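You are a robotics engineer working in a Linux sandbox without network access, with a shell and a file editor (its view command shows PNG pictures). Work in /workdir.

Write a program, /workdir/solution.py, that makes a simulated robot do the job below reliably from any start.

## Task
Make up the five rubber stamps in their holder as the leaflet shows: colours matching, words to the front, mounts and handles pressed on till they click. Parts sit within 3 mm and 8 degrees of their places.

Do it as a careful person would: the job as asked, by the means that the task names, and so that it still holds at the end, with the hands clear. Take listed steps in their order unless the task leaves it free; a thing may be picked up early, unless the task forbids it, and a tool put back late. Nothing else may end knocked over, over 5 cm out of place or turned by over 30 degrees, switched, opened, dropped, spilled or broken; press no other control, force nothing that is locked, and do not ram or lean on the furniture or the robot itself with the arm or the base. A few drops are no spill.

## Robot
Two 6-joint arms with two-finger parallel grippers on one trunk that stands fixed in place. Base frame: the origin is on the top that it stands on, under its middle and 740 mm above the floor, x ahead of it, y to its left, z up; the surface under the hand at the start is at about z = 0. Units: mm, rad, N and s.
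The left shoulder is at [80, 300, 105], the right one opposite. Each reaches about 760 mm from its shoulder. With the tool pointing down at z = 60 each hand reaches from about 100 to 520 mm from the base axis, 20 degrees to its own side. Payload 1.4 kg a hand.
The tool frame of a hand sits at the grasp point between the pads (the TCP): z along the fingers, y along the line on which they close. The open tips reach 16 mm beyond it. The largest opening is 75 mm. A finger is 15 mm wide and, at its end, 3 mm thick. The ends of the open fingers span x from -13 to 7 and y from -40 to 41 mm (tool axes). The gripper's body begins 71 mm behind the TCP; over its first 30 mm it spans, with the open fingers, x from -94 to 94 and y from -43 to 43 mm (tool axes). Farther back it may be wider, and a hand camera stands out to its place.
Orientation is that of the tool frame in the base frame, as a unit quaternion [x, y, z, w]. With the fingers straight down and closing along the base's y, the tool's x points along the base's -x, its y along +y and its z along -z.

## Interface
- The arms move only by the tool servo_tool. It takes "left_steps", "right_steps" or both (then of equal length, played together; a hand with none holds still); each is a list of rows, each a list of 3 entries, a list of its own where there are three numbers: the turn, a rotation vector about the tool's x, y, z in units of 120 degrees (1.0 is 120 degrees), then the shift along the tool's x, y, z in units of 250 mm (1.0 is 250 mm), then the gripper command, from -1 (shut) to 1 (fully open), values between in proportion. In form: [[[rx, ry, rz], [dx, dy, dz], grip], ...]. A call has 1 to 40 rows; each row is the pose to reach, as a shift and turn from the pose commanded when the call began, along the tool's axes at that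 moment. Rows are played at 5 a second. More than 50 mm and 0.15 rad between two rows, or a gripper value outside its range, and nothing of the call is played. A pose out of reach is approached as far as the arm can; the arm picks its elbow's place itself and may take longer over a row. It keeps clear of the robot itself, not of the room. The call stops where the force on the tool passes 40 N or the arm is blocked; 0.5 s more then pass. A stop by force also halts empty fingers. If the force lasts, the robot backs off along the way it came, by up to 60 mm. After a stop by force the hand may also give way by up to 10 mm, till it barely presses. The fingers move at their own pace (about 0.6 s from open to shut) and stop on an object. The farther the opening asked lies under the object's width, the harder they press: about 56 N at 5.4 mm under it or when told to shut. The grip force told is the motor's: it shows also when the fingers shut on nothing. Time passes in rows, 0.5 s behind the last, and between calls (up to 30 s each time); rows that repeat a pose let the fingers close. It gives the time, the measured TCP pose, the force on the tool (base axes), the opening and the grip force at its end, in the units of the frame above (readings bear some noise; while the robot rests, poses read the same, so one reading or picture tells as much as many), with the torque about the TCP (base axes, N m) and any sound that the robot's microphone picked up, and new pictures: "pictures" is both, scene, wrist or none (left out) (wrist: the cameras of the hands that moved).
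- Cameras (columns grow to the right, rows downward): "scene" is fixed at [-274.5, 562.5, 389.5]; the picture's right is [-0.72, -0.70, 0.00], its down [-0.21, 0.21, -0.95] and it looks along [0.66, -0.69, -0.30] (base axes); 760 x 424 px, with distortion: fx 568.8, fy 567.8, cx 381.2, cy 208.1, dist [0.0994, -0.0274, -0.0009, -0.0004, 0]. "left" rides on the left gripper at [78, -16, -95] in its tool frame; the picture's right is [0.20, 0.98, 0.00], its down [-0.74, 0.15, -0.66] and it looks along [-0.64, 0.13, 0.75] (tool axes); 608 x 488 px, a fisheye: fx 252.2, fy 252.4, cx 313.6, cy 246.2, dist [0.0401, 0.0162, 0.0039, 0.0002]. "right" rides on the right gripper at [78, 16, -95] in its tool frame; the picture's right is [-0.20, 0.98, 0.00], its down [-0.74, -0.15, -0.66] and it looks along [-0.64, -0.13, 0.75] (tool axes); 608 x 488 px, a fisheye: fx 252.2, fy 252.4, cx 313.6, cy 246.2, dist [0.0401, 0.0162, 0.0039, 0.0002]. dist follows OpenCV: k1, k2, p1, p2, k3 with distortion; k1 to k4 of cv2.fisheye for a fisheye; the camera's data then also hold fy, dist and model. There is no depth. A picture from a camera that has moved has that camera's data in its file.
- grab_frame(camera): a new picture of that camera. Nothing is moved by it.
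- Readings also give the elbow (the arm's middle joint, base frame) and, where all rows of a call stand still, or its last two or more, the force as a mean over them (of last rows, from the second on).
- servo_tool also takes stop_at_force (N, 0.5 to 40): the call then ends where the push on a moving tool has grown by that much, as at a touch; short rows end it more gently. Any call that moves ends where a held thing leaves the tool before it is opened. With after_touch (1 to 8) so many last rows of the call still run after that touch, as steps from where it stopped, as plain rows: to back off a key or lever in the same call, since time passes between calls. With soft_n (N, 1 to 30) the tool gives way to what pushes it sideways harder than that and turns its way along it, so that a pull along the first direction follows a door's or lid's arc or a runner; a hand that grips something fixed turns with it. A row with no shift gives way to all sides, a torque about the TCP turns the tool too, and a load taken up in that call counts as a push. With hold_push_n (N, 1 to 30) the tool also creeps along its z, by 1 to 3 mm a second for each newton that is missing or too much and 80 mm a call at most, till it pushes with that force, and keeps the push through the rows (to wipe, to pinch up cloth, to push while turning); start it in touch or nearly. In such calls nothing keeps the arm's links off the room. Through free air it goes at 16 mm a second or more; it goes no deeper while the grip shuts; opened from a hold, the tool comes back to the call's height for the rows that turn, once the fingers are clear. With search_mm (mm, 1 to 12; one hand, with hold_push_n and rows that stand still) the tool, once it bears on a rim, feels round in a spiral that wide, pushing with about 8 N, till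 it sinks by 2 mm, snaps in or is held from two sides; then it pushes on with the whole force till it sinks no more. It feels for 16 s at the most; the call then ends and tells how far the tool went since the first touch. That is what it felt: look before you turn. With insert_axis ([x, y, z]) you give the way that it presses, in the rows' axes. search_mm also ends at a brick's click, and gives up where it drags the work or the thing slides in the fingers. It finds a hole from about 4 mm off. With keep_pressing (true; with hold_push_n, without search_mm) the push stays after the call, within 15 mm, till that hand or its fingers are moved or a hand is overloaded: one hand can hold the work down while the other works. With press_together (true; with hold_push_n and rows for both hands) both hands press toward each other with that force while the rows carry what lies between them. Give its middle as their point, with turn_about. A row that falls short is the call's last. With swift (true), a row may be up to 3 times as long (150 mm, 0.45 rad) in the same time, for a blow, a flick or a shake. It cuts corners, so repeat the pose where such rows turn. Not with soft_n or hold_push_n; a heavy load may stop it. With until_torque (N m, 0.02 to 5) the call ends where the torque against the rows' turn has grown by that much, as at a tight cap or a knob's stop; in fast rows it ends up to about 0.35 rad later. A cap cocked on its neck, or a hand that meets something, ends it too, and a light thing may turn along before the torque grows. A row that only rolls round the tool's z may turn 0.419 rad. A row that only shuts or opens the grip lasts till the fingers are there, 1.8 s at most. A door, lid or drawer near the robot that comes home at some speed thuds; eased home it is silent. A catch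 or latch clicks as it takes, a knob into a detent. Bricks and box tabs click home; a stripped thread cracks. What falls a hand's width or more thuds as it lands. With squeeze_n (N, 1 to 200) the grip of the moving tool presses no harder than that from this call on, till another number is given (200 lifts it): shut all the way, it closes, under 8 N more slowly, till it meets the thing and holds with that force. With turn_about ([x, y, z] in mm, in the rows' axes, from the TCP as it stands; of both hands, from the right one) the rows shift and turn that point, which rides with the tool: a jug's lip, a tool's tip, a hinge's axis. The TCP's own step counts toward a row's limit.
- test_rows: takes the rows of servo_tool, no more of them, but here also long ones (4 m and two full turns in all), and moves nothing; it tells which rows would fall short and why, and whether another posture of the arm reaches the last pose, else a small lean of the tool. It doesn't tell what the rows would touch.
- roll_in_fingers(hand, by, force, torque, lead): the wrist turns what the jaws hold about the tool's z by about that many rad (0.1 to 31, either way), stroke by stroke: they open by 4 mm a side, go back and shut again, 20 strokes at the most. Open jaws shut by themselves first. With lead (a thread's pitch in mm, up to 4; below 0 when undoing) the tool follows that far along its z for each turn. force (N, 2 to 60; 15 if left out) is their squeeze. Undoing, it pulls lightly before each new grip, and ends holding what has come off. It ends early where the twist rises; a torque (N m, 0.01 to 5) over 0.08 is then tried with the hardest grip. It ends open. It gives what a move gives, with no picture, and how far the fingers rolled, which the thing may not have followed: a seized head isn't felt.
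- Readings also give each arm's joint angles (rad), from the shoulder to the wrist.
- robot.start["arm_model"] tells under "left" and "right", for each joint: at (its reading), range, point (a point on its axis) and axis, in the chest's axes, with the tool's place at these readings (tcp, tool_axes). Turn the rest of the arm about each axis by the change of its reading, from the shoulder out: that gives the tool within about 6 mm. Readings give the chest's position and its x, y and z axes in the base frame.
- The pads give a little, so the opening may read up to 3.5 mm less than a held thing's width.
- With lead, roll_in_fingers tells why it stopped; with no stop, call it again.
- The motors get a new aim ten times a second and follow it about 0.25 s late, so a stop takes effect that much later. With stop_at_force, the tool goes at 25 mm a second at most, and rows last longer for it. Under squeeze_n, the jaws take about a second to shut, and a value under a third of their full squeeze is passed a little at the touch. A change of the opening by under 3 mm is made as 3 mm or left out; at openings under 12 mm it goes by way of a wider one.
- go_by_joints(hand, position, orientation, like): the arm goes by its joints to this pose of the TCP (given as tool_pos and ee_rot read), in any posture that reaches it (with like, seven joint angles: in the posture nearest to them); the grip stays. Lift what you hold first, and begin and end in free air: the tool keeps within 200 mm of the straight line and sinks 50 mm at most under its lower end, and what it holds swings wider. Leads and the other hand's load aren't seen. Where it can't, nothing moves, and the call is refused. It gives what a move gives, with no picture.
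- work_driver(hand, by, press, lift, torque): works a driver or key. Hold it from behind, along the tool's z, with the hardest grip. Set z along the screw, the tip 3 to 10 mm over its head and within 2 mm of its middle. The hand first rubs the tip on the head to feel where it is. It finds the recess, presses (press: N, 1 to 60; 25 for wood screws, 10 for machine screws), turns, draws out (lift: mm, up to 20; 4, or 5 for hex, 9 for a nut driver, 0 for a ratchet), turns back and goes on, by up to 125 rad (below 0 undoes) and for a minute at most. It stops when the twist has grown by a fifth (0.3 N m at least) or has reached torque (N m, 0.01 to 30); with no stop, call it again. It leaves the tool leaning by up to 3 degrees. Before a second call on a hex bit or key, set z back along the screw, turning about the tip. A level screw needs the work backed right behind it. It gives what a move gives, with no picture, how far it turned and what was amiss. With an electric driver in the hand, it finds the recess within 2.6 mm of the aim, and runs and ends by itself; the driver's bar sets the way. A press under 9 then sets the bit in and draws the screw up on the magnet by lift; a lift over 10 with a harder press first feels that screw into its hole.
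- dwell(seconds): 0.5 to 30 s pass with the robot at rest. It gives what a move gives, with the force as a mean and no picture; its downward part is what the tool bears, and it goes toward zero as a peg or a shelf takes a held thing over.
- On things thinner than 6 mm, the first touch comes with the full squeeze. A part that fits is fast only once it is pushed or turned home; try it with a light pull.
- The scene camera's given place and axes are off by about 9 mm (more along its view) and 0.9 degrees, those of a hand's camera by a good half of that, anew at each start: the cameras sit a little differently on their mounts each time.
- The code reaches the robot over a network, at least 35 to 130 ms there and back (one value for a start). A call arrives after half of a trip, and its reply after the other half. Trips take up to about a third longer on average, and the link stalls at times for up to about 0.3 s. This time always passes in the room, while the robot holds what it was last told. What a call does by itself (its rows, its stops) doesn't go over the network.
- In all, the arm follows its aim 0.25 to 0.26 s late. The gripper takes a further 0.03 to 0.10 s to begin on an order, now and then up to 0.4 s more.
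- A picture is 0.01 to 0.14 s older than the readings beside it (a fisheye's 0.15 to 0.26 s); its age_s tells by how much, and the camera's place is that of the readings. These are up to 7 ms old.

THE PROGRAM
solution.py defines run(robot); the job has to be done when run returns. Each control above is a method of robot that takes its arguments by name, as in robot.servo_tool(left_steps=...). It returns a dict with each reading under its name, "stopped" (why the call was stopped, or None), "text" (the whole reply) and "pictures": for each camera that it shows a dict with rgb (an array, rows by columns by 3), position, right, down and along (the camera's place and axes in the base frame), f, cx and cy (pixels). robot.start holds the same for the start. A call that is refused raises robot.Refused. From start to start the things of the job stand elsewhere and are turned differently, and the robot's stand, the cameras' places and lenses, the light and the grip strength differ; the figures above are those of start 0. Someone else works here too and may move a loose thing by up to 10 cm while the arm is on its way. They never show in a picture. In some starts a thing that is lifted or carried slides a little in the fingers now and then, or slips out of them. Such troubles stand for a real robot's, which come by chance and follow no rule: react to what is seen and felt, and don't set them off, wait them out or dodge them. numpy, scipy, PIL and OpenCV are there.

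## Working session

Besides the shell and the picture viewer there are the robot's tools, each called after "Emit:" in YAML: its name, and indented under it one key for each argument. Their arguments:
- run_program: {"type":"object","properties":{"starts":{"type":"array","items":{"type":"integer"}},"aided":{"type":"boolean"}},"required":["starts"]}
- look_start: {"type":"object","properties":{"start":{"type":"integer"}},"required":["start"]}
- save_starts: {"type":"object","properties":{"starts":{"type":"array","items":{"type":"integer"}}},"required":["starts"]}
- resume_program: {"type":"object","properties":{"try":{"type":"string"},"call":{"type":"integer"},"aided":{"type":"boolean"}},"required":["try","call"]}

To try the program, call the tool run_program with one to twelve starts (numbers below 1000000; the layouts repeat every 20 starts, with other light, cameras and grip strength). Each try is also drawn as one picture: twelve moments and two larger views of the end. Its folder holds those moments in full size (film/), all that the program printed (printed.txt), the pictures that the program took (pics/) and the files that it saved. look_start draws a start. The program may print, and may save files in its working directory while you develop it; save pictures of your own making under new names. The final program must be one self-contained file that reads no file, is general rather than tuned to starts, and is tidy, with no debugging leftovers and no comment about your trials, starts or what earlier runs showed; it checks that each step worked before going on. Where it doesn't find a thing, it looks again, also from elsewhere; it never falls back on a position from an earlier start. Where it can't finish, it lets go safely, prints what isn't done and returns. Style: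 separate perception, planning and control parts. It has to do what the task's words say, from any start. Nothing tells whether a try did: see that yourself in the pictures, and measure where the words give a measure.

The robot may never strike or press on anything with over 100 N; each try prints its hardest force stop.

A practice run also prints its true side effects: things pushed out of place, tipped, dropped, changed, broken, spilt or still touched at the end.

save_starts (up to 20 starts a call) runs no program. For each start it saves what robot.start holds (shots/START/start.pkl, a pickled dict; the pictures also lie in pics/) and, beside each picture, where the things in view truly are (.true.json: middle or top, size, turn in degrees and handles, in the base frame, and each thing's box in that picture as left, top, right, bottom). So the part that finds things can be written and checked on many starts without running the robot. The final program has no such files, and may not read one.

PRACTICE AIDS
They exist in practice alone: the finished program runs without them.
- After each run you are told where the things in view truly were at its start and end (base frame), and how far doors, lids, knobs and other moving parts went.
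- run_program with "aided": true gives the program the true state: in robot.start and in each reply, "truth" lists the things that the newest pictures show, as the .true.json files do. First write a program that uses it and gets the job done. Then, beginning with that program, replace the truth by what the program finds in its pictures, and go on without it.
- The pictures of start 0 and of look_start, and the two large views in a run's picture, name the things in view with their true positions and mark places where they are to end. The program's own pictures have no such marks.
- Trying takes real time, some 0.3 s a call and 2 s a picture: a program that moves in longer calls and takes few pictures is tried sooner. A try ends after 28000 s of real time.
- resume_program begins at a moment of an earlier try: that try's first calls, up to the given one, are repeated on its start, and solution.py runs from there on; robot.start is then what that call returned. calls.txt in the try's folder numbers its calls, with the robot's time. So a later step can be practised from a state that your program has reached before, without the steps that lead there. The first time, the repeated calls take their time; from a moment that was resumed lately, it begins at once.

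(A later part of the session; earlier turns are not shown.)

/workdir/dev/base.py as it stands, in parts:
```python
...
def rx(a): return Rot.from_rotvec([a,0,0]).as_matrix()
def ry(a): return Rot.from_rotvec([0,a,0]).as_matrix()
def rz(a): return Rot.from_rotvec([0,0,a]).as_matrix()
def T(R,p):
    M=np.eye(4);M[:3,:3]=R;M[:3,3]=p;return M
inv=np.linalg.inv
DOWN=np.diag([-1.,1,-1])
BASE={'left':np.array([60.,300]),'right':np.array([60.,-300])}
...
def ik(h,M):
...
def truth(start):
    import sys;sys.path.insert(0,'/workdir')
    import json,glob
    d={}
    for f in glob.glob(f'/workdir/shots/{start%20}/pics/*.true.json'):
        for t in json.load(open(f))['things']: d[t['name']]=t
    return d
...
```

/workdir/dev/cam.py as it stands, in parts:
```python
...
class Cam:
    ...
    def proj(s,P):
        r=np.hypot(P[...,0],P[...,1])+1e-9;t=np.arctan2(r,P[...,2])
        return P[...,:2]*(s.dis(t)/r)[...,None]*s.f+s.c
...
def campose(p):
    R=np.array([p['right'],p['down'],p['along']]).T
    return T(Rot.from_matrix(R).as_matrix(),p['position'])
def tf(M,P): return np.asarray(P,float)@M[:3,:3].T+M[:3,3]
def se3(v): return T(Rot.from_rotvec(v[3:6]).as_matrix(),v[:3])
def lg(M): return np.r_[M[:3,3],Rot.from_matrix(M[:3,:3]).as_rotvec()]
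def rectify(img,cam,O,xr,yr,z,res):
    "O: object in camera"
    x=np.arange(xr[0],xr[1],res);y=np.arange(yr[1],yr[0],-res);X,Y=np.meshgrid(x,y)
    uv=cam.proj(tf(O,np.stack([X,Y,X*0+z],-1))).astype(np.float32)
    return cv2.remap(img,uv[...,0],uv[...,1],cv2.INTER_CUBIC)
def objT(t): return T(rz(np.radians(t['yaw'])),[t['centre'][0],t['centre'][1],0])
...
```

View /workdir/pics/a.png

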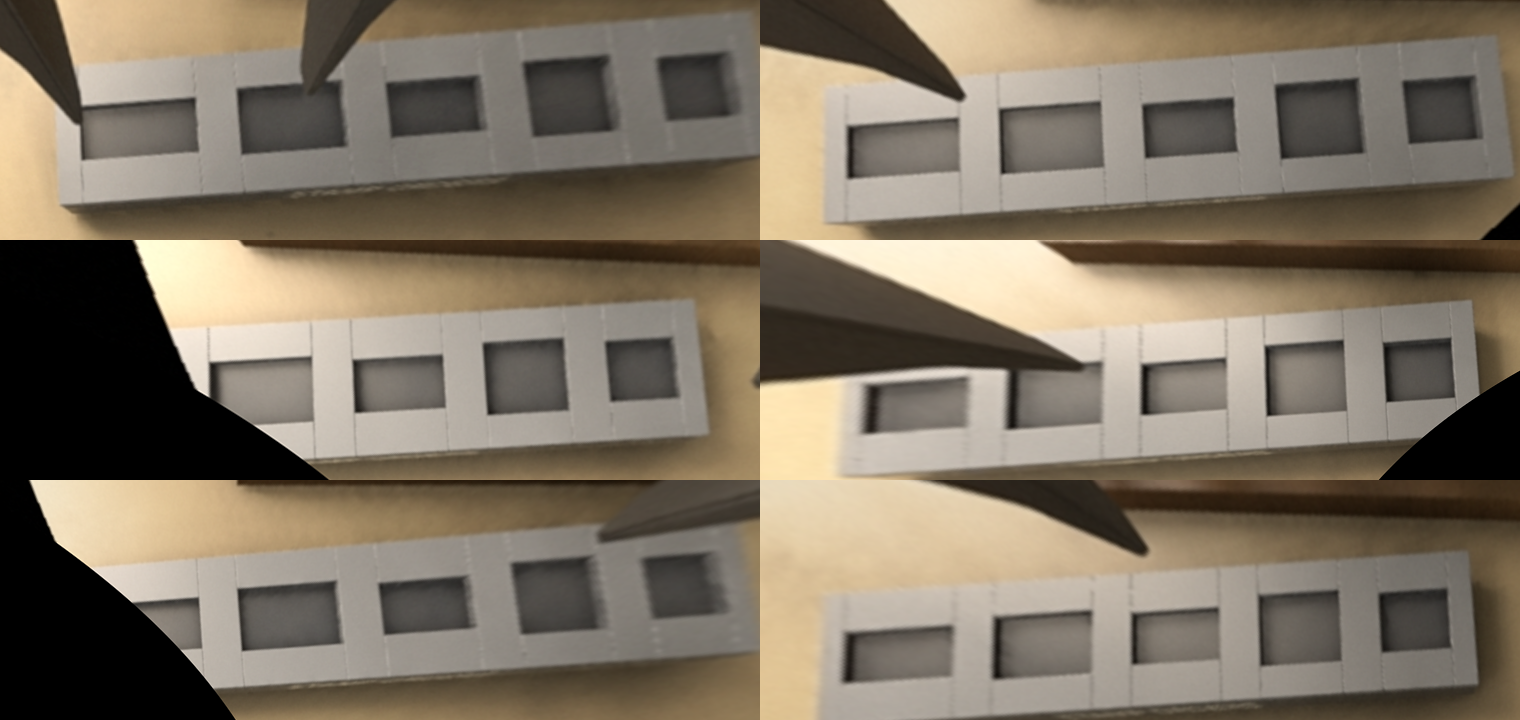

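View /workdir/pics/b.png

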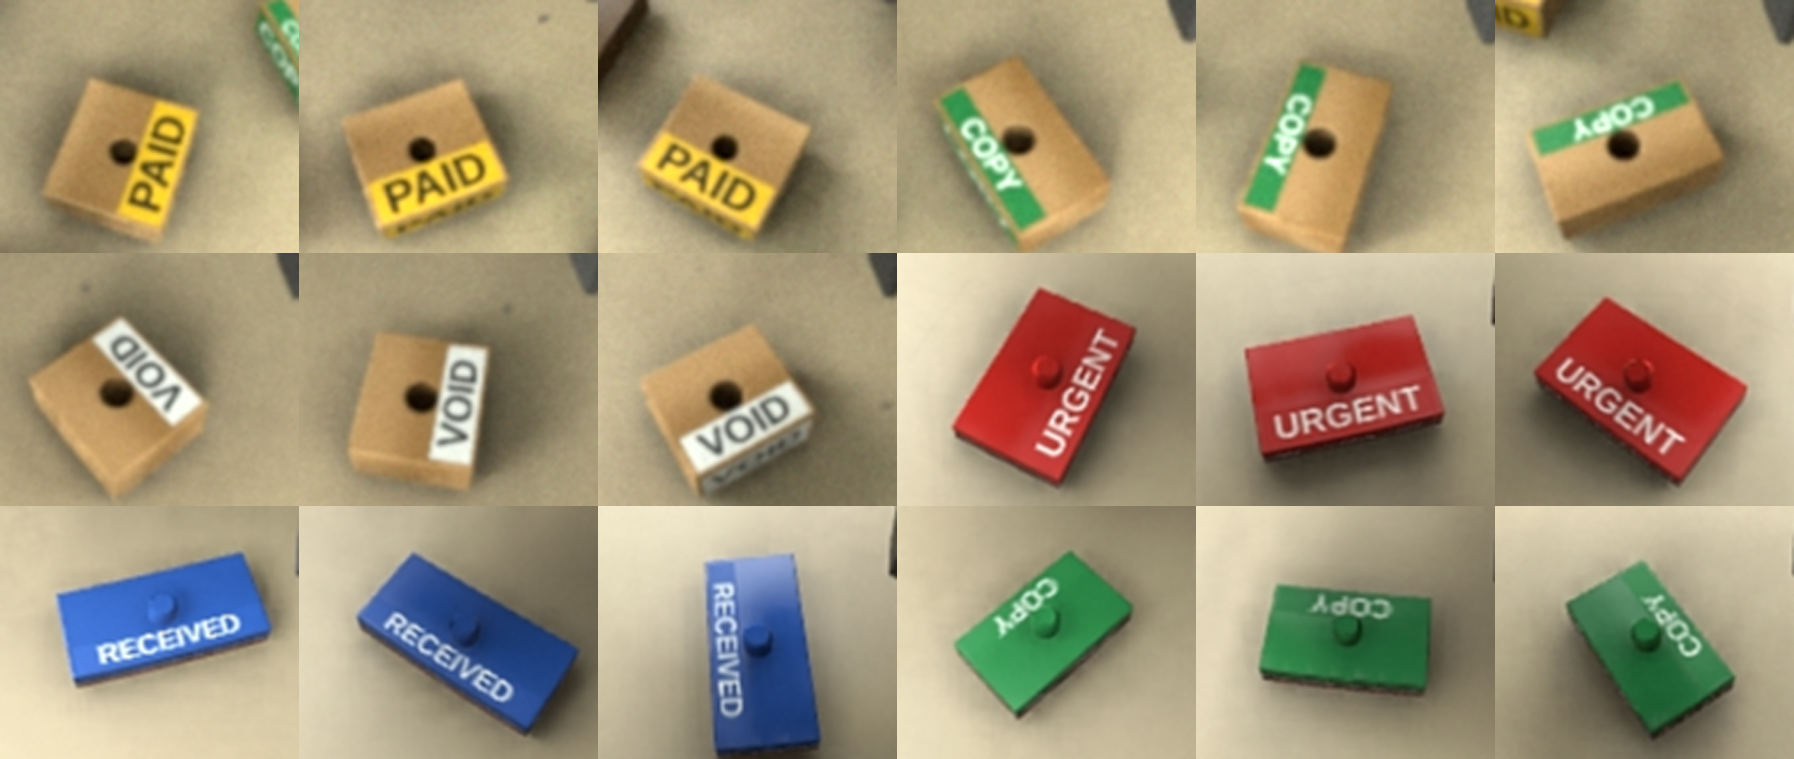

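```bash
cd /workdir && cat > dev/t2.py <<'E'
from cam import *
import sys
from scipy.optimize import least_squares
from scipy.ndimage import map_coordinates
PX=[(-155.5,-98.1),(-78.1,-26.7),(-6.7,38.7),(58.7,100.1),(120.1,155.5)];PW=[27.4,33.4,27.4,37.4,31.4]
def model():
    P=[];D=[];N=[];I=[]
    def rect(x0,x1,y0,y1,sg,k):
        c=np.array([[x0,y0],[x1,y0],[x1,y1],[x0,y1]])
        for j in range(4):
            a,b=c[j],c[(j+1)%4];L=np.linalg.norm(b-a);d=(b-a)/L
            for s in np.arange(4,L-3,3.):
                P.append([*(a+d*s),21]);D.append([*d,0]);N.append([d[1]*sg,-d[0]*sg,0]);I.append(k*4+j)
    for k,((x0,x1),w) in enumerate(zip(PX,PW)): rect(x0,x1,-w/2,w/2,-1,k)
    rect(-167.5,167.5,-35,35,1,5)
    return map(np.array,(P,D,N,I))
P,D,N,I=model()
def feat(rgb):
    f=np.log(cv2.GaussianBlur(rgb.astype(np.float32),(0,0),0.6)+8);return f
def measure(F,cam,O,S):
    Pc=tf(O,P);uv=cam.proj(Pc);t=cam.proj(tf(O,P+D))-uv;t/=np.linalg.norm(t,axis=1)[:,None]
    n=np.c_[t[:,1],-t[:,0]];n*=np.sign(((cam.proj(tf(O,P+N))-uv)*n).sum(1))[:,None]
    s=np.arange(-S-1,S+1.01,0.5);pr=0
    for al in(-1.5,0,1.5):
        q=(uv[:,None]+n[:,None]*s[None,:,None]+t[:,None]*al).astype(np.float32)
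        pr=pr+cv2.remap(F,q[...,0],q[...,1],cv2.INTER_CUBIC)/3
    pr=np.exp(pr);pr/=pr.mean(1,keepdims=True)
    g=pr[:,2:]-pr[:,:-2];s=s[1:-1]
    sc=np.where((I<20)[:,None],-g.mean(2),np.linalg.norm(g,axis=2))
    j=np.argmax((sc*np.exp(-(s/S)**2/2))[:,1:-1],1)+1;r=np.arange(len(P))
    a,b,c=sc[r,j-1],sc[r,j],sc[r,j+1];off=s[j]+0.5*np.clip(0.5*(a-c)/np.minimum(a-2*b+c,-1e-6),-1,1)
    good=(b>0.03)&(np.linalg.norm(uv-cam.c,axis=1)<290)&(uv[:,1]>5)&(uv[:,1]<330)
    return uv+n*off[:,None],n,good
def fit(p,O):
    cam=Cam(p);F=feat(p['rgb'])
    best=None
    im=rectify(F,cam,O,(-240,240),(-110,110),21,2.);v=rectify(np.ones(F.shape[:2],np.float32)*(p['rgb'].max(2)>25),cam,O,(-240,240),(-110,110),21,2.)
    g=im.mean(2);g=(g-cv2.GaussianBlur(g,(0,0),6)).clip(-.3,.3)*v
    for a in np.arange(-10,10.1,2):
      for sc in(0.93,1,1.07):
        Tm=np.zeros((70,190),np.float32);R=rz(np.radians(a))[:2,:2]*sc
        def poly(x0,x1,y,val):
            c=np.array([[x0,-y],[x1,-y],[x1,y],[x0,y]])@R.T;cv2.fillPoly(Tm,[np.int32(np.c_[95+c[:,0]/2,35-c[:,1]/2]*16)],val,8,4)
        poly(-167,167,28,0.4)
        for (x0,x1),w in zip(PX,PW):poly(x0,x1,w/2,-0.6)
        r=cv2.matchTemplate(g,Tm,cv2.TM_CCORR)/sc**2;_,m,_,l=cv2.minMaxLoc(r)
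        if best is None or m>best[0]:best=(m,a,-240+2*(l[0]+95),110-2*(l[1]+35),sc)
    O=O@T(rz(np.radians(best[1])),[best[2],best[3],0]);O[:3,3]/=best[4]
    for S in(12,9,6,4,3,2,2):
        q,n,good=measure(F,cam,O,S)
        f=lambda v:((cam.proj(tf(O@se3(v*[1,1,1,.01,.01,.01]),P))-q)*n).sum(1)[good]
        r=least_squares(f,np.zeros(6),loss='cauchy',f_scale=S/6,max_nfev=10);O=O@se3(r.x*[1,1,1,.01,.01,.01])
    return O,q,n,good,r.fun
if __name__=='__main__':
  for s in(0,8,11):
    a,b=pickle.load(open(f'runs/006_start{s}/log.pkl','rb'));H=objT(truth(s)['stamp holder']);out=[]
    for i,(tag,cmd,r,last) in enumerate(a):
        if tag!='holder':continue
        p=r['pictures']['right'];O,q,n,good,res=fit(p,inv(campose(p))@H)
        out.append(dict(O=O,q=q,n=n,good=good,res=res,C=campose(p),H=H,last={k:v for k,v in last.items() if k!='pictures'},cam=Cam(p),i=i,cmd=cmd))
    print(s,np.array([(abs(o['res'])<0.7).mean() for o in out]))
    pickle.dump(out,open(f'dev/fit{s}.pkl','wb'))
E
python dev/t2.py
cat > dev/t3.py <<'E'
from t2 import *
for s in(0,8,11):
    out=[o for o in pickle.load(open(f'dev/fit{s}.pkl','rb')) if (abs(o['res'])<0.7).mean()>0.55]
    offs=np.zeros(24)
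    for it in range(8):
        acc=[[] for _ in range(24)]
        for o in out:
            PP=P+N*offs[I][:,None];cam=o['cam'];g=o['good']
            f=lambda v:((cam.proj(tf(o['O']@se3(v*[1,1,1,.01,.01,.01]),PP))-o['q'])*o['n']).sum(1)
            r=least_squares(lambda v:f(v)[g],np.zeros(6),loss='cauchy',f_scale=.3,max_nfev=10);res=f(r.x);o['O']=o['O']@se3(r.x*[1,1,1,.01,.01,.01])
            k=((cam.proj(tf(o['O'],PP+N))-cam.proj(tf(o['O'],PP)))*o['n']).sum(1)
            for j in np.where(g&(k>0.9))[0]:acc[I[j]].append(-res[j]/k[j])
            o['res']=res[g]
        offs[:20]+=[np.median(a) for a in acc[:20]]
    print(s,len(out),np.median(np.abs(np.concatenate([o['res'] for o in out]))),[round(np.median(a),2) for a in acc[20:]]);print(offs[:20].reshape(5,4).tolist() and offs[:20].reshape(5,4))
    pickle.dump(out,open(f'dev/fitb{s}.pkl','wb'))
E
python dev/t3.py
```

```text
0 [0.95 0.9  0.94 0.87 0.93 0.93 0.98 0.84 0.93 0.96 0.98 0.96 0.89 0.93 0.97 0.94 0.88 0.93 0.96 0.95 0.92 0.89 0.92 0.94 0.93 0.95 0.95 0.91 0.94 0.89 0.95 0.92 0.94 0.79 0.9  0.92 0.89 0.96 0.94
 0.97 0.91 0.95 0.93 0.9  0.92]
8 [0.95 0.97 0.95 0.92 0.94 1.   0.97 0.96 0.91 0.98 0.98 1.   0.97 0.95 0.97 0.96 0.93 0.93 0.96 0.97 0.94 0.97 0.95 0.97 0.96 0.98 0.98 0.94 0.93 0.96 0.99 0.97 0.86 0.94 0.94 0.96 0.96 1.   0.93
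 0.96 0.94 0.96 0.98 0.96 0.94]
11 [1.   0.98 0.97 0.99 0.92 0.97 0.95 1.   1.   0.97 0.99 1.   0.99 0.98 0.99 0.99 1.   0.84 0.99 0.99 0.98 0.95 0.97 0.96 0.98 0.99 0.98 0.99 0.97 0.94 0.95 1.   0.99 0.99 0.81 0.93 0.95 0.95 0.97
 0.96 0.99 0.99 0.95 0.97 0.96]
0 45 0.1268614288014036 [np.float64(0.01), np.float64(-0.01), np.float64(0.03), np.float64(-0.02)]
[[ 0.3   0.11 -0.03 -0.2 ]
 [ 0.26  0.04 -0.01 -0.03]
 [ 0.22  0.22  0.05  0.07]
 [ 0.22  0.66  0.11  0.14]
 [ 0.2   0.75  0.14  0.15]]
8 45 0.08096958133557249 [np.float64(0.0), np.float64(0.01), np.float64(0.01), np.float64(0.01)]
[[ 0.11  0.01  0.02 -0.02]
 [ 0.09  0.04  0.02  0.05]
 [ 0.08  0.14  0.04  0.13]
 [ 0.09  0.55  0.06  0.17]
 [ 0.09  0.38  0.05  0.19]]
11 45 0.08656330549997776 [np.float64(0.0), np.float64(0.03), np.float64(0.0), np.float64(-0.0)]
[[ 0.18  0.07 -0.06 -0.03]
 [ 0.15  0.12 -0.04 -0.07]
 [ 0.11  0.13  0.01 -0.06]
 [ 0.1   0.12 -0.04 -0.  ]
 [ 0.09  0.05 -0.05  0.07]]
```

```bash
cd /workdir && cat > dev/t4.py <<'E'
from cam import *
from scipy.optimize import least_squares
np.set_printoptions(precision=2)
def fk(h,q):
    A=T(rz(q[0]),[*BASE[h],105])@T(ry(q[1]),[20,0,0]);B=A@T(ry(q[2]-np.pi/2),[0,0,264]);C=B@T(ry(q[3]-np.pi/2),[245,0,60])
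    D=C@T(rx(np.pi/2-q[4]),[0,0,-74]);E=D@T(rz(-q[5]),[0,0,0])
    return E@T(DOWN,[-44,0,-166.3]),[A,B,C,D,E]
def torq(h,q):
    M,F=fk(h,q);ms=[(1.4,[0,0,132]),(1.0,[120,0,50]),(0.45,[10,0,-50]),(0.4,[0,0,-10]),(0.7,[-10,0,-70])]
    ax=[1,1,1,0,2];sg=[1,1,1,-1,-1];t=[0]
    for j in range(5):
        tau=sum(np.cross(tf(F[k],ms[k][1])-F[j][:3,3],[0,0,-9.81*ms[k][0]]) for k in range(j,5))/1000
        t.append(sg[j]*tau@F[j][:3,ax[j]])
    return np.array(t)
if __name__=='__main__':
 for s in(0,8,11):
    out=pickle.load(open(f'dev/fitb{s}.pkl','rb'));h='right'
    Ms=[T(Rot.from_quat(o['last']['right_ee_rot']).as_matrix(),o['last']['right_tool_pos']) for o in out]
    X=np.mean([lg(inv(M)@o['C']) for M,o in zip(Ms,out)],0);print('cam',X[:3],se3(X)[:3,:3].ravel().round(4).tolist(),np.std([lg(inv(M)@o['C']) for M,o in zip(Ms,out)],0)*[1,1,1,57,57,57]);X=se3(X)
    qs=np.array([ik(h,o['C']@inv(X)) for o in out]);qr=np.array([np.delete(o['last']['right_joint angles'],2) for o in out]);print('dq',np.degrees((qs-qr).mean(0)),np.degrees((qs-qr).std(0)))
    ts=np.array([torq(h,q) for q in qs]);dirs=np.sign(np.diff(qs,axis=0,prepend=qs[:1]))
    for name,use in(('off',[]),('sag',[0]),('sag+sign',[0,1]),('sag+dir',[0,2]),('sag+gain',[0,3]),('all',[0,1,2,3])):
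        def f(v):
            r=[]
            for o,q,t,d in zip(out,qs,ts,dirs):
                fe=[t,np.tanh(t/0.05),d,q-qs.mean(0)]
                dq=v[:6]+sum(v[15+6*k:21+6*k]*fe[u] for k,u in enumerate(use))
                C=fk(h,q+np.radians(dq))[0]@X@se3(v[6:12]*[1,1,1,.01745,.01745,.01745])
                Ct=o['H']@T(rz(v[14]*.01745),[v[12],v[13],0])@inv(o['O'])
                E=Ct@inv(X)@inv(C@inv(X));pt=(C@inv(X))[:3,3]
                r.append(np.r_[tf(E,pt)-pt,np.degrees(lg(E)[3:])])
            return np.array(r)
        pri=np.r_[[1/5]*6,[1/5]*3,[1/.5]*3,[1/.3]*3,[1/3]*6*len(use)]
        r=least_squares(lambda v:np.r_[(f(v)*[1,1,1,4,4,4]).ravel(),v*pri],np.zeros(len(pri)),loss='soft_l1',max_nfev=12)
        print(s,name,'rms',f(r.x).std(0),'off',r.x[:6],'cam',r.x[6:12],r.x[15:])
E
python dev/t4.py
```

```text
cam [ 77.52  16.32 -94.91] [-0.204, -0.7383, -0.6428, 0.979, -0.154, -0.1339, -0.0001, -0.6566, 0.7542] [0.25 0.22 0.19 0.06 0.06 0.05]
dq [ 0.02  0.01 -0.02 -0.02 -0.01  0.01] [0.06 0.04 0.05 0.05 0.03 0.06]
0 off rms [0.87 1.93 0.5  0.31 0.66 0.17] off [ 0.39  0.01  1.07 -1.1   0.83 -0.7 ] cam [-4.81  8.58  8.71 -0.63 -0.16 -0.04] []
0 sag rms [0.74 1.96 0.54 0.29 0.63 0.16] off [ 0.43 -0.93 -1.5  -0.54  0.85 -0.14] cam [-5.97  6.87 10.45 -0.62  0.21 -0.44] [-0.    0.16  0.42  0.16  0.86 -0.08]
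0 sag+sign rms [0.88 2.26 0.68 0.31 0.63 0.16] off [ 0.22  0.16 -0.17 -1.04  0.79 -2.44] cam [-1.68  5.8   6.22 -0.83 -1.18  1.13] [-0.    0.09  0.15  0.16  0.03 -0.    0.    0.15 -0.16  0.01  0.13 -0.1 ]
0 sag+dir rms [0.91 3.07 0.41 0.29 0.64 0.09] off [ 0.42 -1.46 -0.62 -0.79  0.84 -2.  ] cam [-2.12  9.95 11.89 -0.65 -1.16  1.11] [ 0.    0.15  0.42  0.16  0.24  0.   -0.14  0.03  0.02  0.04  0.01 -0.04]
0 sag+gain rms [0.71 1.96 0.53 0.29 0.63 0.12] off [ 0.43 -0.97 -1.09 -1.    0.87 -0.69] cam [-4.92  7.97  9.08 -0.57 -0.15 -0.02] [-0.    0.21  0.38  0.39  1.12 -0.01 -0.38 -0.37  0.4   1.29  0.28 -0.14]
0 all rms [0.79 2.82 0.43 0.29 0.63 0.08] off [ 0.41 -0.56 -0.34 -1.06  0.82 -2.28] cam [-1.88  9.53 10.52 -0.48 -1.3   1.19] [-0.    0.12  0.4   0.26  0.17  0.    0.   -0.55 -0.32  0.07  0.3   0.06 -0.11  0.02  0.02 -0.03 -0.   -0.01 -0.16  0.27  0.18  1.25  2.12 -0.15]
cam [ 78.23  16.17 -94.95] [-0.2012, -0.7387, -0.6433, 0.9795, -0.1518, -0.1321, -0.0001, -0.6568, 0.7541] [0.2  0.32 0.17 0.06 0.05 0.04]
dq [ 0.01 -0.03  0.03  0.   -0.    0.  ] [0.06 0.05 0.05 0.04 0.04 0.05]
8 off rms [0.39 0.69 1.17 0.25 0.17 0.16] off [ 0.3  -0.43  0.4  -4.22 -0.01  1.54] cam [-1.78  2.03  0.17 -0.12 -1.36  1.37] []
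8 sag rms [0.38 0.63 0.51 0.22 0.18 0.16] off [-0.05 -1.18  0.16 -4.    0.02  3.05] cam [-4.88  1.42  1.26 -0.09 -0.37  0.27] [ 0.    0.14 -0.01  0.42  1.03 -0.02]
8 sag+sign rms [0.36 0.63 0.49 0.22 0.18 0.15] off [-0.02 -0.78 -0.25 -3.97  0.02  4.89] cam [-8.78  1.7   1.54 -0.08  0.84 -1.11] [-0.    0.15  0.1   0.18 -0.18 -0.02 -0.   -0.38 -0.23  0.03  0.09 -0.43]
8 sag+dir rms [0.39 0.64 0.5  0.23 0.17 0.11] off [-0.05 -1.15  0.59 -4.05  0.03  2.26] cam [-3.29  1.42  1.02 -0.1  -0.87  0.86] [ 0.    0.14 -0.09  0.54  0.83 -0.02 -0.05 -0.02 -0.04  0.   -0.02 -0.07]
8 sag+gain rms [0.36 0.63 0.47 0.22 0.17 0.15] off [ 0.   -2.57  0.96 -4.19  0.03  5.01] cam [-8.97  2.56  1.01 -0.19  0.97 -1.18] [-0.    0.39 -0.12  0.47 -1.19 -0.04  0.06 -2.14 -0.25 -0.02 -1.08 -0.09]
8 all rms [0.34 0.5  0.48 0.22 0.17 0.15] off [ 0.05 -1.19  0.59 -4.02  0.02  2.87] cam [-4.47  1.78  1.28 -0.2  -0.41  0.41] [-0.    0.27 -0.11  0.47 -0.35 -0.02 -0.   -0.86  0.36  0.01 -0.07 -0.5  -0.1  -0.01 -0.03  0.   -0.01 -0.06  0.41 -1.1  -0.23 -0.22 -1.06  0.  ]
cam [ 78.15  16.47 -94.95] [-0.2027, -0.739, -0.6425, 0.9792, -0.1517, -0.1344, 0.0019, -0.6564, 0.7544] [0.26 0.28 0.2  0.08 0.08 0.08]
dq [ 0.02 -0.01  0.    0.03  0.02  0.02] [0.08 0.09 0.06 0.05 0.06 0.06]
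11 off rms [0.7  1.52 1.11 0.31 0.55 0.16] off [ 0.25 -0.06  1.09 -0.52  1.32  2.52] cam [-0.62  0.15 10.03 -0.35  0.25  0.29] []
11 sag rms [0.49 1.45 1.05 0.29 0.55 0.16] off [ 0.33 -0.52  0.34 -0.08  1.33  2.59] cam [-0.77 -1.35 11.43 -0.33  0.24  0.28] [-0.    0.09  0.07  0.62  0.35 -0.06]
11 sag+sign rms [0.47 1.44 1.05 0.3  0.55 0.16] off [ 0.33 -0.38  0.35 -0.09  1.34  2.59] cam [-0.76 -1.34 11.38 -0.33  0.25  0.29] [ 0.    0.08  0.05  0.36  0.9  -0.04 -0.   -0.14  0.13  0.07 -0.05 -0.92]
11 sag+dir rms [0.47 1.48 1.03 0.29 0.55 0.09] off [ 0.25 -0.4  -0.11 -0.2   1.32  2.57] cam [-0.63 -0.87 11.27 -0.33  0.24  0.28] [ 0.    0.08  0.16  0.49 -0.08  0.04 -0.15 -0.04 -0.    0.01 -0.03 -0.05]
11 sag+gain rms [0.48 1.44 1.06 0.3  0.55 0.12] off [ 0.2   0.42 -1.25 -0.31  1.34  2.57] cam [-0.75 -0.91 10.93 -0.28  0.23  0.27] [-0.   -0.09  0.36  0.36  0.48  0.03 -0.44  1.03 -0.28  0.04  0.19 -0.2 ]
11 all rms [0.43 1.44 1.03 0.3  0.56 0.08] off [ 0.21  0.3  -0.72 -0.38  1.34  2.52] cam [-0.66 -0.59 10.79 -0.26  0.24  0.27] [ 0.   -0.09  0.33  0.11  1.36  0.05  0.    0.11 -0.26  0.07 -0.07  1.08 -0.11 -0.04  0.01  0.02 -0.03 -0.02 -0.24  1.12 -0.33 -0.12  0.43 -0.15]
```

```bash
cd /workdir && cat > dev/t5.py <<'E'
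from t4 import *
from t2 import P,N,I
for s in(0,8,11):
    out=pickle.load(open(f'dev/fitb{s}.pkl','rb'));h='right'
    X=T(Rot.from_matrix(np.array([[-.2026,-.7387,-.6429],[.9793,-.1528,-.133],[0,-.6565,.7543]])).as_matrix(),[78,16.2,-95])
    qs=np.array([ik(h,o['C']@inv(X)) for o in out])
    ts=np.array([torq(h,q) for q in qs]);dirs=np.sign(np.diff(qs,axis=0,prepend=qs[:1]))
    PP=P-N*0;PP[I<20]+=N[I<20]*0.1
    for o,q in zip(out,qs):
        g=o['good'];f=lambda v:((o['cam'].proj(tf(o['O']@se3(v),PP))-o['q'])*o['n']).sum(1)
        r=f(np.zeros(6));g=g&(abs(r)<0.6);J=np.array([(f(e*1e-4)-r)[g]/1e-4 for e in np.eye(6)]).T
        o['L']=np.linalg.cholesky(J.T@J/g.sum()).T
    for name,use in(('off',[]),('sag',[0]),('sag+dir',[0,2]),('all',[0,1,2,3])):
        def f(v,raw=False):
            r=[]
            for o,q,t,d in zip(out,qs,ts,dirs):
                fe=[t,np.tanh(t/0.05),d,q-qs.mean(0)]
                dq=v[:6]+sum(v[15+6*k:21+6*k]*fe[u] for k,u in enumerate(use))
                C=fk(h,q+np.radians(dq))[0]@X@se3(v[6:12]*[1,1,1,.01745,.01745,.01745])
                O=inv(C)@o['H']@T(rz(v[14]*.01745),[v[12],v[13],0])
                if raw:
                    E=C@o['O']@inv(O)@inv(C);pt=(C@inv(X))[:3,3];r.append(np.r_[tf(E,pt)-pt,np.degrees(lg(E)[3:])])
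                else: r.append(o['L']@lg(inv(o['O'])@O))
            return np.array(r)
        pri=np.r_[[1/5]*6,[1/5]*3,[1/.5]*3,[1/.3]*3,[1/3]*6*len(use)]
        r=least_squares(lambda v:np.r_[(f(v)*5).ravel(),v*pri],np.zeros(len(pri)),loss='soft_l1',max_nfev=15)
        print(s,name,'px',np.median(np.linalg.norm(f(r.x),axis=1)).round(2),'mad',1.48*np.median(abs(f(r.x,1)),0),'off',r.x[:6],'cam',r.x[6:12],r.x[15:])
    if s==11: print(np.linalg.norm(f(r.x),axis=1))
E
python dev/t5.py
```

```text
0 off px 0.46 mad [1.21 0.52 0.52 0.2  0.63 0.19] off [ 0.37  0.19  0.85 -0.66  0.78 -0.59] cam [-4.71  8.1   8.61 -0.68 -0.21 -0.07] []
0 sag px 0.47 mad [0.43 0.48 0.27 0.21 0.39 0.19] off [ 0.54 -0.67  2.23 -0.39  0.9  -2.63] cam [-1.07  5.97 10.19 -0.61 -1.51  1.53] [-0.    0.06 -0.28  0.76  1.23 -0.37]
0 sag+dir px 0.63 mad [1.55 0.66 0.36 0.19 0.75 0.07] off [ 0.61  0.1   1.5  -0.27  1.16 -2.65] cam [-1.69  7.57 11.46 -0.27 -1.26  1.67] [-0.   -0.03 -0.21  0.57 -0.51 -0.   -0.13  0.05  0.01  0.04 -0.07  0.01]
0 all px 1.65 mad [2.33 3.97 1.33 1.67 0.8  0.23] off [-0.15  1.    0.1  -0.57  0.32 -1.51] cam [-0.98  1.74  2.42 -2.88 -1.43  0.15] [ 0.   -0.   -0.07  0.02 -0.01  0.    0.    1.    0.1   0.24 -0.05  0.01 -0.03  0.06  0.16 -0.    0.09  0.07 -0.37 -0.5  -0.16  1.24  0.86  0.25]
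8 off px 0.48 mad [1.03 0.72 0.61 0.24 0.57 0.21] off [-0.52  0.35 -0.64 -3.62 -0.41  2.11] cam [-2.55  0.99  0.63 -0.21 -1.03  0.72] []
8 sag px 0.9 mad [1.03 2.34 0.79 0.42 0.49 0.23] off [ 0.19 -2.84  1.44 -3.97 -0.64  1.1 ] cam [-0.72  0.26  0.06 -0.3  -1.62  1.34] [-0.    0.25 -0.02  0.14  1.7  -0.01]
8 sag+dir px 1.74 mad [5.17 3.35 1.34 0.49 3.   0.28] off [ 0.15 -1.36  0.34 -1.92 -0.73  1.21] cam [-0.48 -0.29  0.07 -0.61 -1.6   1.42] [ 0.    0.19 -0.   -0.65  0.13 -0.    0.07  0.08 -0.01 -0.1  -0.24 -0.05]
8 all px 1.5 mad [5.7  1.78 1.02 0.53 3.72 0.42] off [-0.02 -0.72  0.13 -1.33 -0.83  1.12] cam [-0.4  -0.18  0.11 -0.57 -1.51  1.23] [ 0.    0.27 -0.09 -0.21  0.02 -0.    0.   -0.72  0.13 -0.07  0.12 -0.02 -0.04  0.01 -0.02 -0.04 -0.2  -0.12  1.16  0.61  0.37 -0.5  -0.17  0.36]
11 off px 0.49 mad [1.45 0.46 0.52 0.15 0.99 0.21] off [ 0.02  0.32  1.02 -0.27  0.96  2.3 ] cam [-0.28  0.43  8.97 -0.35  0.16  0.19] []
11 sag px 0.44 mad [0.82 0.42 0.25 0.19 0.68 0.21] off [-1.13 -0.33  2.07 -0.09  1.07  2.39] cam [-0.52 -0.66 10.14 -0.33  0.19  0.22] [-0.    0.07 -0.22  0.71  0.24 -0.24]
11 sag+dir px 0.73 mad [1.64 1.2  0.45 0.29 1.07 0.1 ] off [-0.53  1.44  0.57 -1.19  0.87  1.79] cam [ 0.95  2.15  4.46 -0.77 -0.09  0.36] [ 0.   -0.02  0.14 -0.14 -1.05  0.   -0.14 -0.04 -0.    0.06  0.   -0.  ]
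11 all px 0.82 mad [1.49 1.64 0.72 0.77 0.67 0.38] off [-0.31  1.06  0.31 -1.4   0.95  1.82] cam [ 0.73  1.72  2.99 -1.18 -0.28  0.58] [ 0.   -0.04  0.09 -0.47 -0.1   0.   -0.    1.05  0.31  0.08 -0.19  0.02 -0.08  0.01  0.02 -0.02 -0.11 -0.02 -0.71 -0.31  0.1   1.11  1.21  0.07]
[0.9  0.8  1.03 0.75 1.17 1.43 0.74 0.54 1.12 1.7  0.46 0.97 1.01 1.12 0.78 0.74 0.94 2.38 0.82 0.84 1.28 0.53 0.97 0.85 1.1  0.72 1.32 0.57 0.95 0.72 0.31 0.77 1.14 0.62 1.37 0.59 0.76 0.63 0.47
 0.56 0.99 0.68 0.81 1.14 0.78]
```

```bash
cd /workdir && python - <<'E'
s=open('dev/t5.py').read()
s=s.replace("r=least_squares(lambda v:np.r_[(f(v)*5).ravel(),v*pri],np.zeros(len(pri)),loss='soft_l1',max_nfev=15)","r=least_squares(lambda v:np.r_[(f(v)*6).ravel(),v*pri],np.zeros(len(pri)),method='lm',max_nfev=6*len(pri))")
s=s.replace("('off',[]),","").replace("    if s==11","    if 0")
open('dev/t5.py','w').write(s)
E
time python dev/t5.py
```

```text
0 sag px 0.46 mad [0.85 0.49 0.38 0.21 0.61 0.17] off [ 0.43  0.04  2.36 -0.55  0.9  -0.53] cam [-4.96  7.33  9.45 -0.62 -0.18 -0.  ] [ 0.    0.   -0.33  0.68  0.79 -1.41]
0 sag+dir px 0.36 mad [1.   0.5  0.46 0.19 0.74 0.07] off [ 0.44  0.32  1.54 -0.34  0.87 -0.54] cam [-4.96  7.23 10.05 -0.55 -0.18  0.  ] [ 0.   -0.   -0.24  0.65  0.38 -0.54 -0.13  0.03  0.03  0.01 -0.04 -0.02]
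0 all px 0.32 mad [0.93 0.57 0.46 0.16 0.73 0.07] off [ 0.43 -0.5   1.34 -1.31  0.88 -0.55] cam [-4.94 10.1   7.37 -0.33 -0.2  -0.02] [ 0.    0.21 -0.14  0.46  1.06 -0.12  0.   -0.18  0.48  0.05  0.03 -2.44 -0.11  0.02  0.02 -0.01 -0.04 -0.03 -0.09 -0.94  0.36  1.13  1.2  -0.09]
8 sag px 0.65 mad [0.75 1.82 0.93 0.45 0.24 0.21] off [ 0.82 -2.03  4.27 -4.05 -0.1   3.54] cam [-6.28  1.34  1.08 -0.15 -0.04  0.2 ] [ 0.    0.17 -0.64  1.    2.9  -0.75]
8 sag+dir px 0.68 mad [0.77 1.72 0.89 0.44 0.24 0.27] off [ 0.78 -2.18  4.56 -4.02 -0.13  3.52] cam [-6.17  1.21  1.23 -0.14 -0.05  0.18] [ 0.    0.18 -0.69  1.07  2.4  -0.71  0.03  0.    0.01  0.   -0.05 -0.04]
8 all px 0.64 mad [0.87 1.5  1.06 0.52 0.55 0.57] off [ 0.62 -5.49  5.57 -3.84 -0.21  3.37] cam [-5.73 -1.12  3.36 -0.18 -0.15  0.08] [ 0.    0.81 -1.07  1.72  3.46 -0.18  0.   -1.98  2.    0.01 -0.01 -3.56 -0.1   0.01  0.01  0.   -0.04 -0.1   1.76 -3.53  0.43  0.3   0.26  0.16]
11 sag px 0.49 mad [1.03 0.47 0.45 0.18 0.8  0.21] off [-0.44  0.11  1.15 -0.11  0.95  2.29] cam [-0.16 -0.52 10.05 -0.33  0.1   0.13] [ 0.    0.02 -0.08  0.46 -0.39 -0.86]
11 sag+dir px 0.4 mad [1.41 0.41 0.42 0.14 1.07 0.1 ] off [-0.44  0.38  0.99 -0.03  0.92  2.29] cam [-0.12 -0.31 10.34 -0.26  0.11  0.14] [ 0.    0.   -0.09  0.48 -0.83 -0.08 -0.14 -0.    0.   -0.01 -0.06 -0.03]
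11 all px 0.37 mad [1.65 0.4  0.58 0.1  1.29 0.08] off [-0.36  2.51 -1.01  0.25  0.97  2.36] cam [-0.26 -0.95 11.13  0.01  0.09  0.13] [ 0.   -0.76  0.27 -0.06  2.22  0.07  0.    0.9  -0.36  0.08 -0.05  1.38 -0.1  -0.03 -0.    0.   -0.06 -0.03 -0.29  6.17  0.06 -0.43  0.84 -0.16]
real	0m11.998s
user	0m12.078s
sys	0m0.052s
```

```bash
cd /workdir && cat > dev/t6.py <<'E'
from t4 import *
from t2 import P,N,I
import copy
X=T(Rot.from_matrix(np.array([[-.2026,-.7387,-.6429],[.9793,-.1528,-.133],[0,-.6565,.7543]])).as_matrix(),[78,16.2,-95])
def gn(f,n,pri,it=8,sc=0.4):
    v=np.zeros(n)
    for i in range(it):
        r=f(v);J=np.array([(f(v+e*1e-3)-r)/1e-3 for e in np.eye(n)]).T
        w=1/(1+(r/(sc*(1 if i>3 else 4**(4-i))))**2)/0.6**2
        v=v-np.linalg.solve(J.T@(J*w[:,None])+np.diag(pri**2),J.T@(w*r)+pri**2*v)
    return v,f(v)
for s in(0,8,11):
    out=pickle.load(open(f'dev/fitb{s}.pkl','rb'));h='right'
    qs=np.array([ik(h,o['C']@inv(X)) for o in out])
    ts=np.array([torq(h,q) for q in qs]);dirs=np.sign(np.diff(qs,axis=0,prepend=qs[:1]))
    PP=P.copy();PP[I<20]+=N[I<20]*0.1
    for o in out:
        r=((o['cam'].proj(tf(o['O'],PP))-o['q'])*o['n']).sum(1);o['g']=o['good']&(abs(r)<0.8)
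    for name,use,intr in(('sag+dir',[0,2],0),('sag+dir+intr',[0,2],1),('sag+dir+sign+intr',[0,2,1],1)):
        def f(v):
            r=[];cam=copy.copy(out[0]['cam']);cam.f=cam.f+v[15]+np.array([0,v[16]]);cam.c=cam.c+v[17:19];cam.k=cam.k+[v[19]*.01,0,0,0]
            for o,q,t,d in zip(out,qs,ts,dirs):
                fe=[t,np.tanh(t/0.05),d,q-qs.mean(0)]
                dq=v[:6]+sum(v[21+6*k:27+6*k]*fe[u] for k,u in enumerate(use))
                C=fk(h,q+np.radians(dq))[0]@X@se3(v[6:12]*[1,1,1,.01745,.01745,.01745])
                O=inv(C)@o['H']@T(rz(v[14]*.01745),[v[12],v[13],v[20]]);g=o['g']
                r.append(((cam.proj(tf(O,PP[g]))-o['q'][g])*o['n'][g]).sum(1))
            return np.concatenate(r)
        pri=np.r_[[1/3]*6,[1/5]*3,[1/.5]*3,[1/.3]*3,[1/3 if intr else 100]*5,3,[1/1]*6*len(use)]
        v,r=gn(f,len(pri),pri)
        print(s,name,'px',(1.48*np.median(abs(r))).round(3),'off',v[:6],'cam',v[6:12],'H',v[12:15],'intr',v[15:21],'\n   ',v[21:])
E
time python dev/t6.py
```

```text
0 sag+dir px 0.443 off [ 0.33 -0.3   1.2  -0.24  0.82 -0.59] cam [-4.93  7.69  9.74 -0.61 -0.17 -0.  ] H [ 0.4  -1.42  0.12] intr [ 0.   -0.01 -0.   -0.   -0.01  1.72] 
    [ 0.    0.04 -0.14  0.49 -0.28 -0.45 -0.13  0.03  0.03  0.   -0.05 -0.03]
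0 sag+dir+intr px 0.432 off [ 0.31 -0.35  1.85 -0.63  0.8  -0.43] cam [-5.45  9.56 10.34 -0.14 -0.42 -0.2 ] H [ 0.41 -1.46  0.11] intr [-1.45 -1.44 -1.88 -1.49  0.24  1.83] 
    [ 0.    0.04 -0.19  0.4  -0.96 -0.39 -0.13  0.04  0.03  0.   -0.04 -0.01]
0 sag+dir+sign+intr px 0.398 off [ 0.33 -0.37  1.57 -0.6   0.82 -0.46] cam [-5.44  8.98 10.46 -0.14 -0.38 -0.17] H [ 0.42 -1.47  0.14] intr [-0.93 -1.26 -1.73 -1.44  0.2   1.08] 
    [ 0.    0.05 -0.17  0.21  0.53 -0.12 -0.13  0.01  0.02 -0.   -0.04 -0.02  0.   -0.04  0.17  0.07 -0.08 -2.43]
8 sag+dir px 0.392 off [ 0.77 -0.1   1.15 -3.82 -0.31  3.24] cam [-5.1   2.5   0.22 -0.13 -0.25  0.05] H [-5.4  14.08  0.96] intr [ 0.01 -0.01 -0.   -0.    0.    0.56] 
    [ 0.    0.05 -0.27  0.28  0.52 -0.72 -0.07  0.01 -0.01 -0.01 -0.04 -0.03]
8 sag+dir+intr px 0.382 off [ 0.76 -0.1   1.17 -4.04 -0.33  3.39] cam [-5.67  3.91 -0.21 -0.   -0.45 -0.1 ] H [-5.41 14.1   0.95] intr [ 0.17 -0.89 -1.69  0.11  0.1   0.33] 
    [ 0.    0.05 -0.24  0.14  0.03 -0.68 -0.08  0.01 -0.01 -0.01 -0.04 -0.  ]
8 sag+dir+sign+intr px 0.375 off [ 0.75 -0.11  1.15 -4.03 -0.34  3.39] cam [-5.71  3.68 -0.22 -0.04 -0.46 -0.1 ] H [-5.38 14.02  0.95] intr [ 0.37 -0.78 -1.75  0.28  0.06  0.05] 
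    [ 0.    0.06 -0.26  0.08  0.21 -0.13 -0.07  0.01 -0.   -0.01 -0.03 -0.01  0.   -0.01  0.13  0.03  0.   -2.56]
11 sag+dir px 0.429 off [-0.41 -0.07  1.65 -0.07  0.97  2.35] cam [-0.29 -0.24 10.25 -0.28  0.12  0.21] H [ 1.41 -4.1  -1.13] intr [ 0.   -0.01 -0.   -0.01 -0.    0.25] 
    [ 0.    0.04 -0.16  0.62 -0.64 -0.13 -0.12  0.    0.   -0.01 -0.07 -0.03]
11 sag+dir+intr px 0.396 off [-0.42 -0.23  1.72 -0.19  0.95  2.51] cam [-0.87  0.15 10.56  0.13 -0.14  0.01] H [ 1.37 -4.02 -1.13] intr [-0.01 -0.63 -1.95 -1.69 -0.06  0.35] 
    [ 0.    0.04 -0.15  0.6  -0.91  0.06 -0.12  0.   -0.   -0.01 -0.06  0.  ]
11 sag+dir+sign+intr px 0.372 off [-0.34 -0.18  2.19 -0.21  1.03  2.61] cam [-1.17 -0.25 10.88  0.17 -0.12  0.04] H [ 1.41 -4.12 -1.14] intr [ 0.17 -0.62 -2.14 -1.81 -0.13 -0.26] 
    [ 0.    0.03 -0.28  0.46 -0.85  0.07 -0.11 -0.    0.   -0.   -0.05 -0.01  0.   -0.02  0.24  0.08  0.03  1.38]
real	0m16.252s
user	0m23.724s
sys	0m0.084s
```

```bash
cd /workdir && python - <<'E'
s=open('dev/t6.py').read()
i=s.index("    for name,use,intr")
s=s[:i]+'''    for name in('rot-only','jointfull+base','mix','mix+poly'):
        def f(v,raw=False):
            r=[];cam=out[0]['cam']
            for o,q,t,d in zip(out,qs,ts,dirs):
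                q2=q+np.radians(v[21:27]*t+v[27:33]*d)
                M0=fk(h,q2+np.radians(v[15:21]))[0];M=fk(h,q2+np.radians(v[15:21]+v[:6]))[0];M[:3,3]=M0[:3,3]
                z=(M0[:3,3]-[300,-200,100])/100
                M=T(np.eye(3),v[12:15]+v[33:42].reshape(3,3)@z)@M
                M[:3,:3]=Rot.from_rotvec(np.radians(v[42:45]+v[45:54].reshape(3,3)@z)).as_matrix()@M[:3,:3]
                C=M@X@se3(v[6:12]*[1,1,1,.01745,.01745,.01745])
                O=inv(C)@o['H'];g=o['g']
                if raw:r.append(np.r_[M[:3,3]-fk(h,q)[0][:3,3],np.degrees(lg(M@inv(fk(h,q)[0]))[3:])]);continue
                r.append(((cam.proj(tf(O,PP[g]))-o['q'][g])*o['n'][g]).sum(1))
            return np.array(r) if raw else np.concatenate(r)
        B=1e3;k=B if name!='mix+poly' else 1
        pri=np.r_[[1/3 if name!='jointfull+base' else B]*6,[1/5]*3,[1/.5]*3,[1/10]*3,[1/3 if name!='rot-only' else B]*6,[3]*6,[5]*6,[k]*9,[1]*3,[k]*9]
        v,r=gn(f,len(pri),pri);e=f(v,1)
        print(s,name,'px',(1.48*np.median(abs(r))).round(3),'rot',v[:6],'full',v[15:21],'cam',v[6:12],'base',v[12:15],v[42:45],'\\n   sag',v[21:27],'dir',v[27:33],'err',e.mean(0),e.std(0))
'''
open('dev/t7.py','w').write(s)
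E
time python dev/t7.py
```

```text
0 rot-only px 0.478 rot [ 0.41  0.09  0.09  0.09  1.49 -0.33] full [-0. -0.  0.  0.  0.  0.] cam [-6.97  7.81 10.23 -0.52  0.16  0.26] base [ 0.11  0.17 -2.56] [ 0.35 -0.37  0.05] 
   sag [ 0.    0.01  0.01  0.27 -0.31 -0.05] dir [-0.14  0.02  0.03  0.01 -0.05 -0.01] err [-0.1   0.05 -3.05 -1.14 -0.48  0.67] [0.38 0.54 0.12 0.09 0.43 0.26]
0 jointfull+base px 0.433 rot [ 0.  0.  0.  0. -0.  0.] full [ 0.08 -0.28  1.16  0.24  0.7  -0.46] cam [-5.5   9.89  7.82 -0.6  -0.09  0.17] base [ 0.55  1.52 -6.67] [-0.24 -0.32  0.3 ] 
   sag [ 0.    0.04 -0.22  0.13 -1.23 -0.06] dir [-0.13  0.02  0.02 -0.   -0.04 -0.03] err [ 0.18 -0.74 -6.31 -0.97 -0.39  0.77] [0.82 0.57 0.27 0.07 0.2  0.17]
0 mix px 0.427 rot [ 0.23  0.28  0.28  0.28 -0.41  2.92] full [ 0.1  -1.19  1.06 -0.52  0.87 -3.33] cam [-3.07  9.58  7.42 -0.61 -0.13  0.05] base [ 0.3   1.65 -6.42] [-0.33 -0.45  0.03] 
   sag [ 0.    0.08 -0.07  0.1  -1.21 -0.06] dir [-0.13  0.02  0.02 -0.   -0.04 -0.03] err [ 0.86 -2.61 -6.42 -0.86 -0.38  0.72] [1.79 0.63 0.34 0.08 0.16 0.16]
0 mix+poly px 0.348 rot [0.07 0.07 0.07 0.07 0.02 1.02] full [-0.09 -1.01  1.82 -0.75  0.86 -1.74] cam [-4.47  9.12  8.42 -0.63 -0.02  0.1 ] base [ 2.77  3.43 -0.51] [-0.06 -0.14  0.01] 
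   sag [ 0.    0.14 -0.09  0.3   0.03 -0.03] dir [-0.12  0.03  0.02 -0.01 -0.04 -0.03] err [ 0.37 -1.55 -5.53 -1.01 -0.39  0.65] [1.56 0.43 0.37 0.16 0.33 0.2 ]
8 rot-only px 0.598 rot [-0.62 -0.47 -0.47 -0.47 -0.37  2.8 ] full [-0.  0. -0. -0. -0.  0.] cam [-3.1   5.73 -2.9  -0.21  0.02  0.17] base [-14.19  -0.35 -19.13] [-0.25 -0.7  -0.07] 
   sag [ 0.    0.01 -0.59 -0.56 -0.85 -0.03] dir [-0.01  0.05  0.   -0.06 -0.01 -0.04] err [-1.63  2.86 -6.48  1.51 -4.78 -3.37] [1.59 3.21 2.32 1.16 0.49 0.11]
8 jointfull+base px 0.36 rot [-0.  0.  0.  0. -0.  0.] full [-0.27  0.34  0.48 -3.57 -0.39  3.  ] cam [-5.4   3.58 -0.43 -0.05 -0.13  0.21] base [-17.19  -0.56  -2.49] [-0.3 -0.2 -0.2] 
   sag [ 0.    0.02 -0.23  0.06 -0.21 -0.1 ] dir [-0.1   0.   -0.   -0.01 -0.03 -0.03] err [-0.05  5.61 -1.84  1.33 -3.69 -3.36] [1.92 4.31 2.72 1.03 0.45 0.12]
8 mix px 0.345 rot [-0.24  0.36  0.36  0.36 -0.11  7.92] full [-0.23 -0.91 -0.2  -4.55 -0.34 -4.93] cam [ 0.5   2.29 -1.46 -0.04 -0.13  0.17] base [-17.49  -0.66  -2.62] [-0.3  -0.29 -0.03] 
   sag [ 0.    0.08  0.07 -0.16 -0.07 -0.08] dir [-0.1   0.   -0.01 -0.01 -0.03 -0.03] err [ 0.38  0.64 -1.85  1.36 -3.72 -3.38] [2.28 4.47 2.77 1.   0.48 0.13]
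8 mix+poly px 0.291 rot [-0.43  0.24  0.24  0.24  0.54 13.91] full [ -0.31  -0.4   -1.22  -4.72  -0.48 -11.39] cam [ 5.15 -1.06 -1.02 -0.05 -0.16  0.28] base [-18.12  -0.79   3.27] [ 0.2  -0.66 -0.05] 
   sag [ 0.    0.13  0.29 -0.01  1.09 -0.1 ] dir [-0.09 -0.   -0.01  0.   -0.04 -0.02] err [ 0.69 -3.2   0.53  1.2  -3.96 -3.34] [4.82 4.82 2.97 0.95 0.52 0.11]
11 rot-only px 0.475 rot [0.82 0.09 0.09 0.09 1.   2.58] full [ 0. -0. -0. -0.  0.  0.] cam [ 0.11 -2.46 12.31 -0.14  0.31  0.36] base [ 3.8  -2.03  1.88] [-0.13 -0.6   0.09] 
   sag [ 0.    0.07  0.08  0.73 -0.08 -0.04] dir [-0.15 -0.04 -0.01 -0.01 -0.07 -0.01] err [ 1.99 -2.63 -0.76 -1.13  0.02 -1.69] [0.67 1.03 0.34 0.41 0.55 0.19]
11 jointfull+base px 0.422 rot [ 0.  0.  0.  0. -0. -0.] full [0.69 0.01 1.21 0.21 0.93 2.54] cam [-0.6  -0.58 10.84 -0.23  0.18  0.12] base [ 5.22 -2.25 -0.66] [-0.   -0.32  0.13] 
   sag [ 0.    0.03 -0.13  0.6  -0.42 -0.03] dir [-0.12 -0.   -0.   -0.01 -0.07 -0.03] err [ 2.03 -1.87 -3.22 -0.92  0.24 -1.74] [0.98 1.22 0.38 0.4  0.51 0.16]
11 mix px 0.412 rot [ 0.08  0.16  0.16  0.16 -0.49  4.47] full [ 0.74 -0.58  1.35 -0.22  1.15 -2.02] cam [ 3.3  -0.72  9.74 -0.27  0.04  0.13] base [ 5.1  -2.03 -1.12] [-0.14 -0.38  0.01] 
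   sag [ 0.    0.07 -0.08  0.57 -0.63 -0.03] dir [-0.12 -0.   -0.   -0.01 -0.07 -0.03] err [ 2.43 -4.95 -3.98 -0.83  0.25 -1.63] [1.29 1.19 0.38 0.42 0.41 0.14]
11 mix+poly px 0.308 rot [-0.16  0.53  0.53  0.53 -0.13 10.21] full [ 0.65 -1.12  1.36 -1.79  1.16 -8.14] cam [ 7.99 -1.06  8.32 -0.3   0.04  0.26] base [ 5.71 -1.24  5.89] [ 0.72 -2.2  -0.02] 
   sag [0.   0.18 0.26 0.46 0.33 0.  ] dir [-0.11  0.02 -0.01 -0.02 -0.06 -0.03] err [ 2.58 -8.78 -4.85 -0.93 -0.07 -1.56] [3.76 1.43 0.52 0.42 0.48 0.17]
real	0m44.444s
user	0m54.446s
sys	0m0.096s
```

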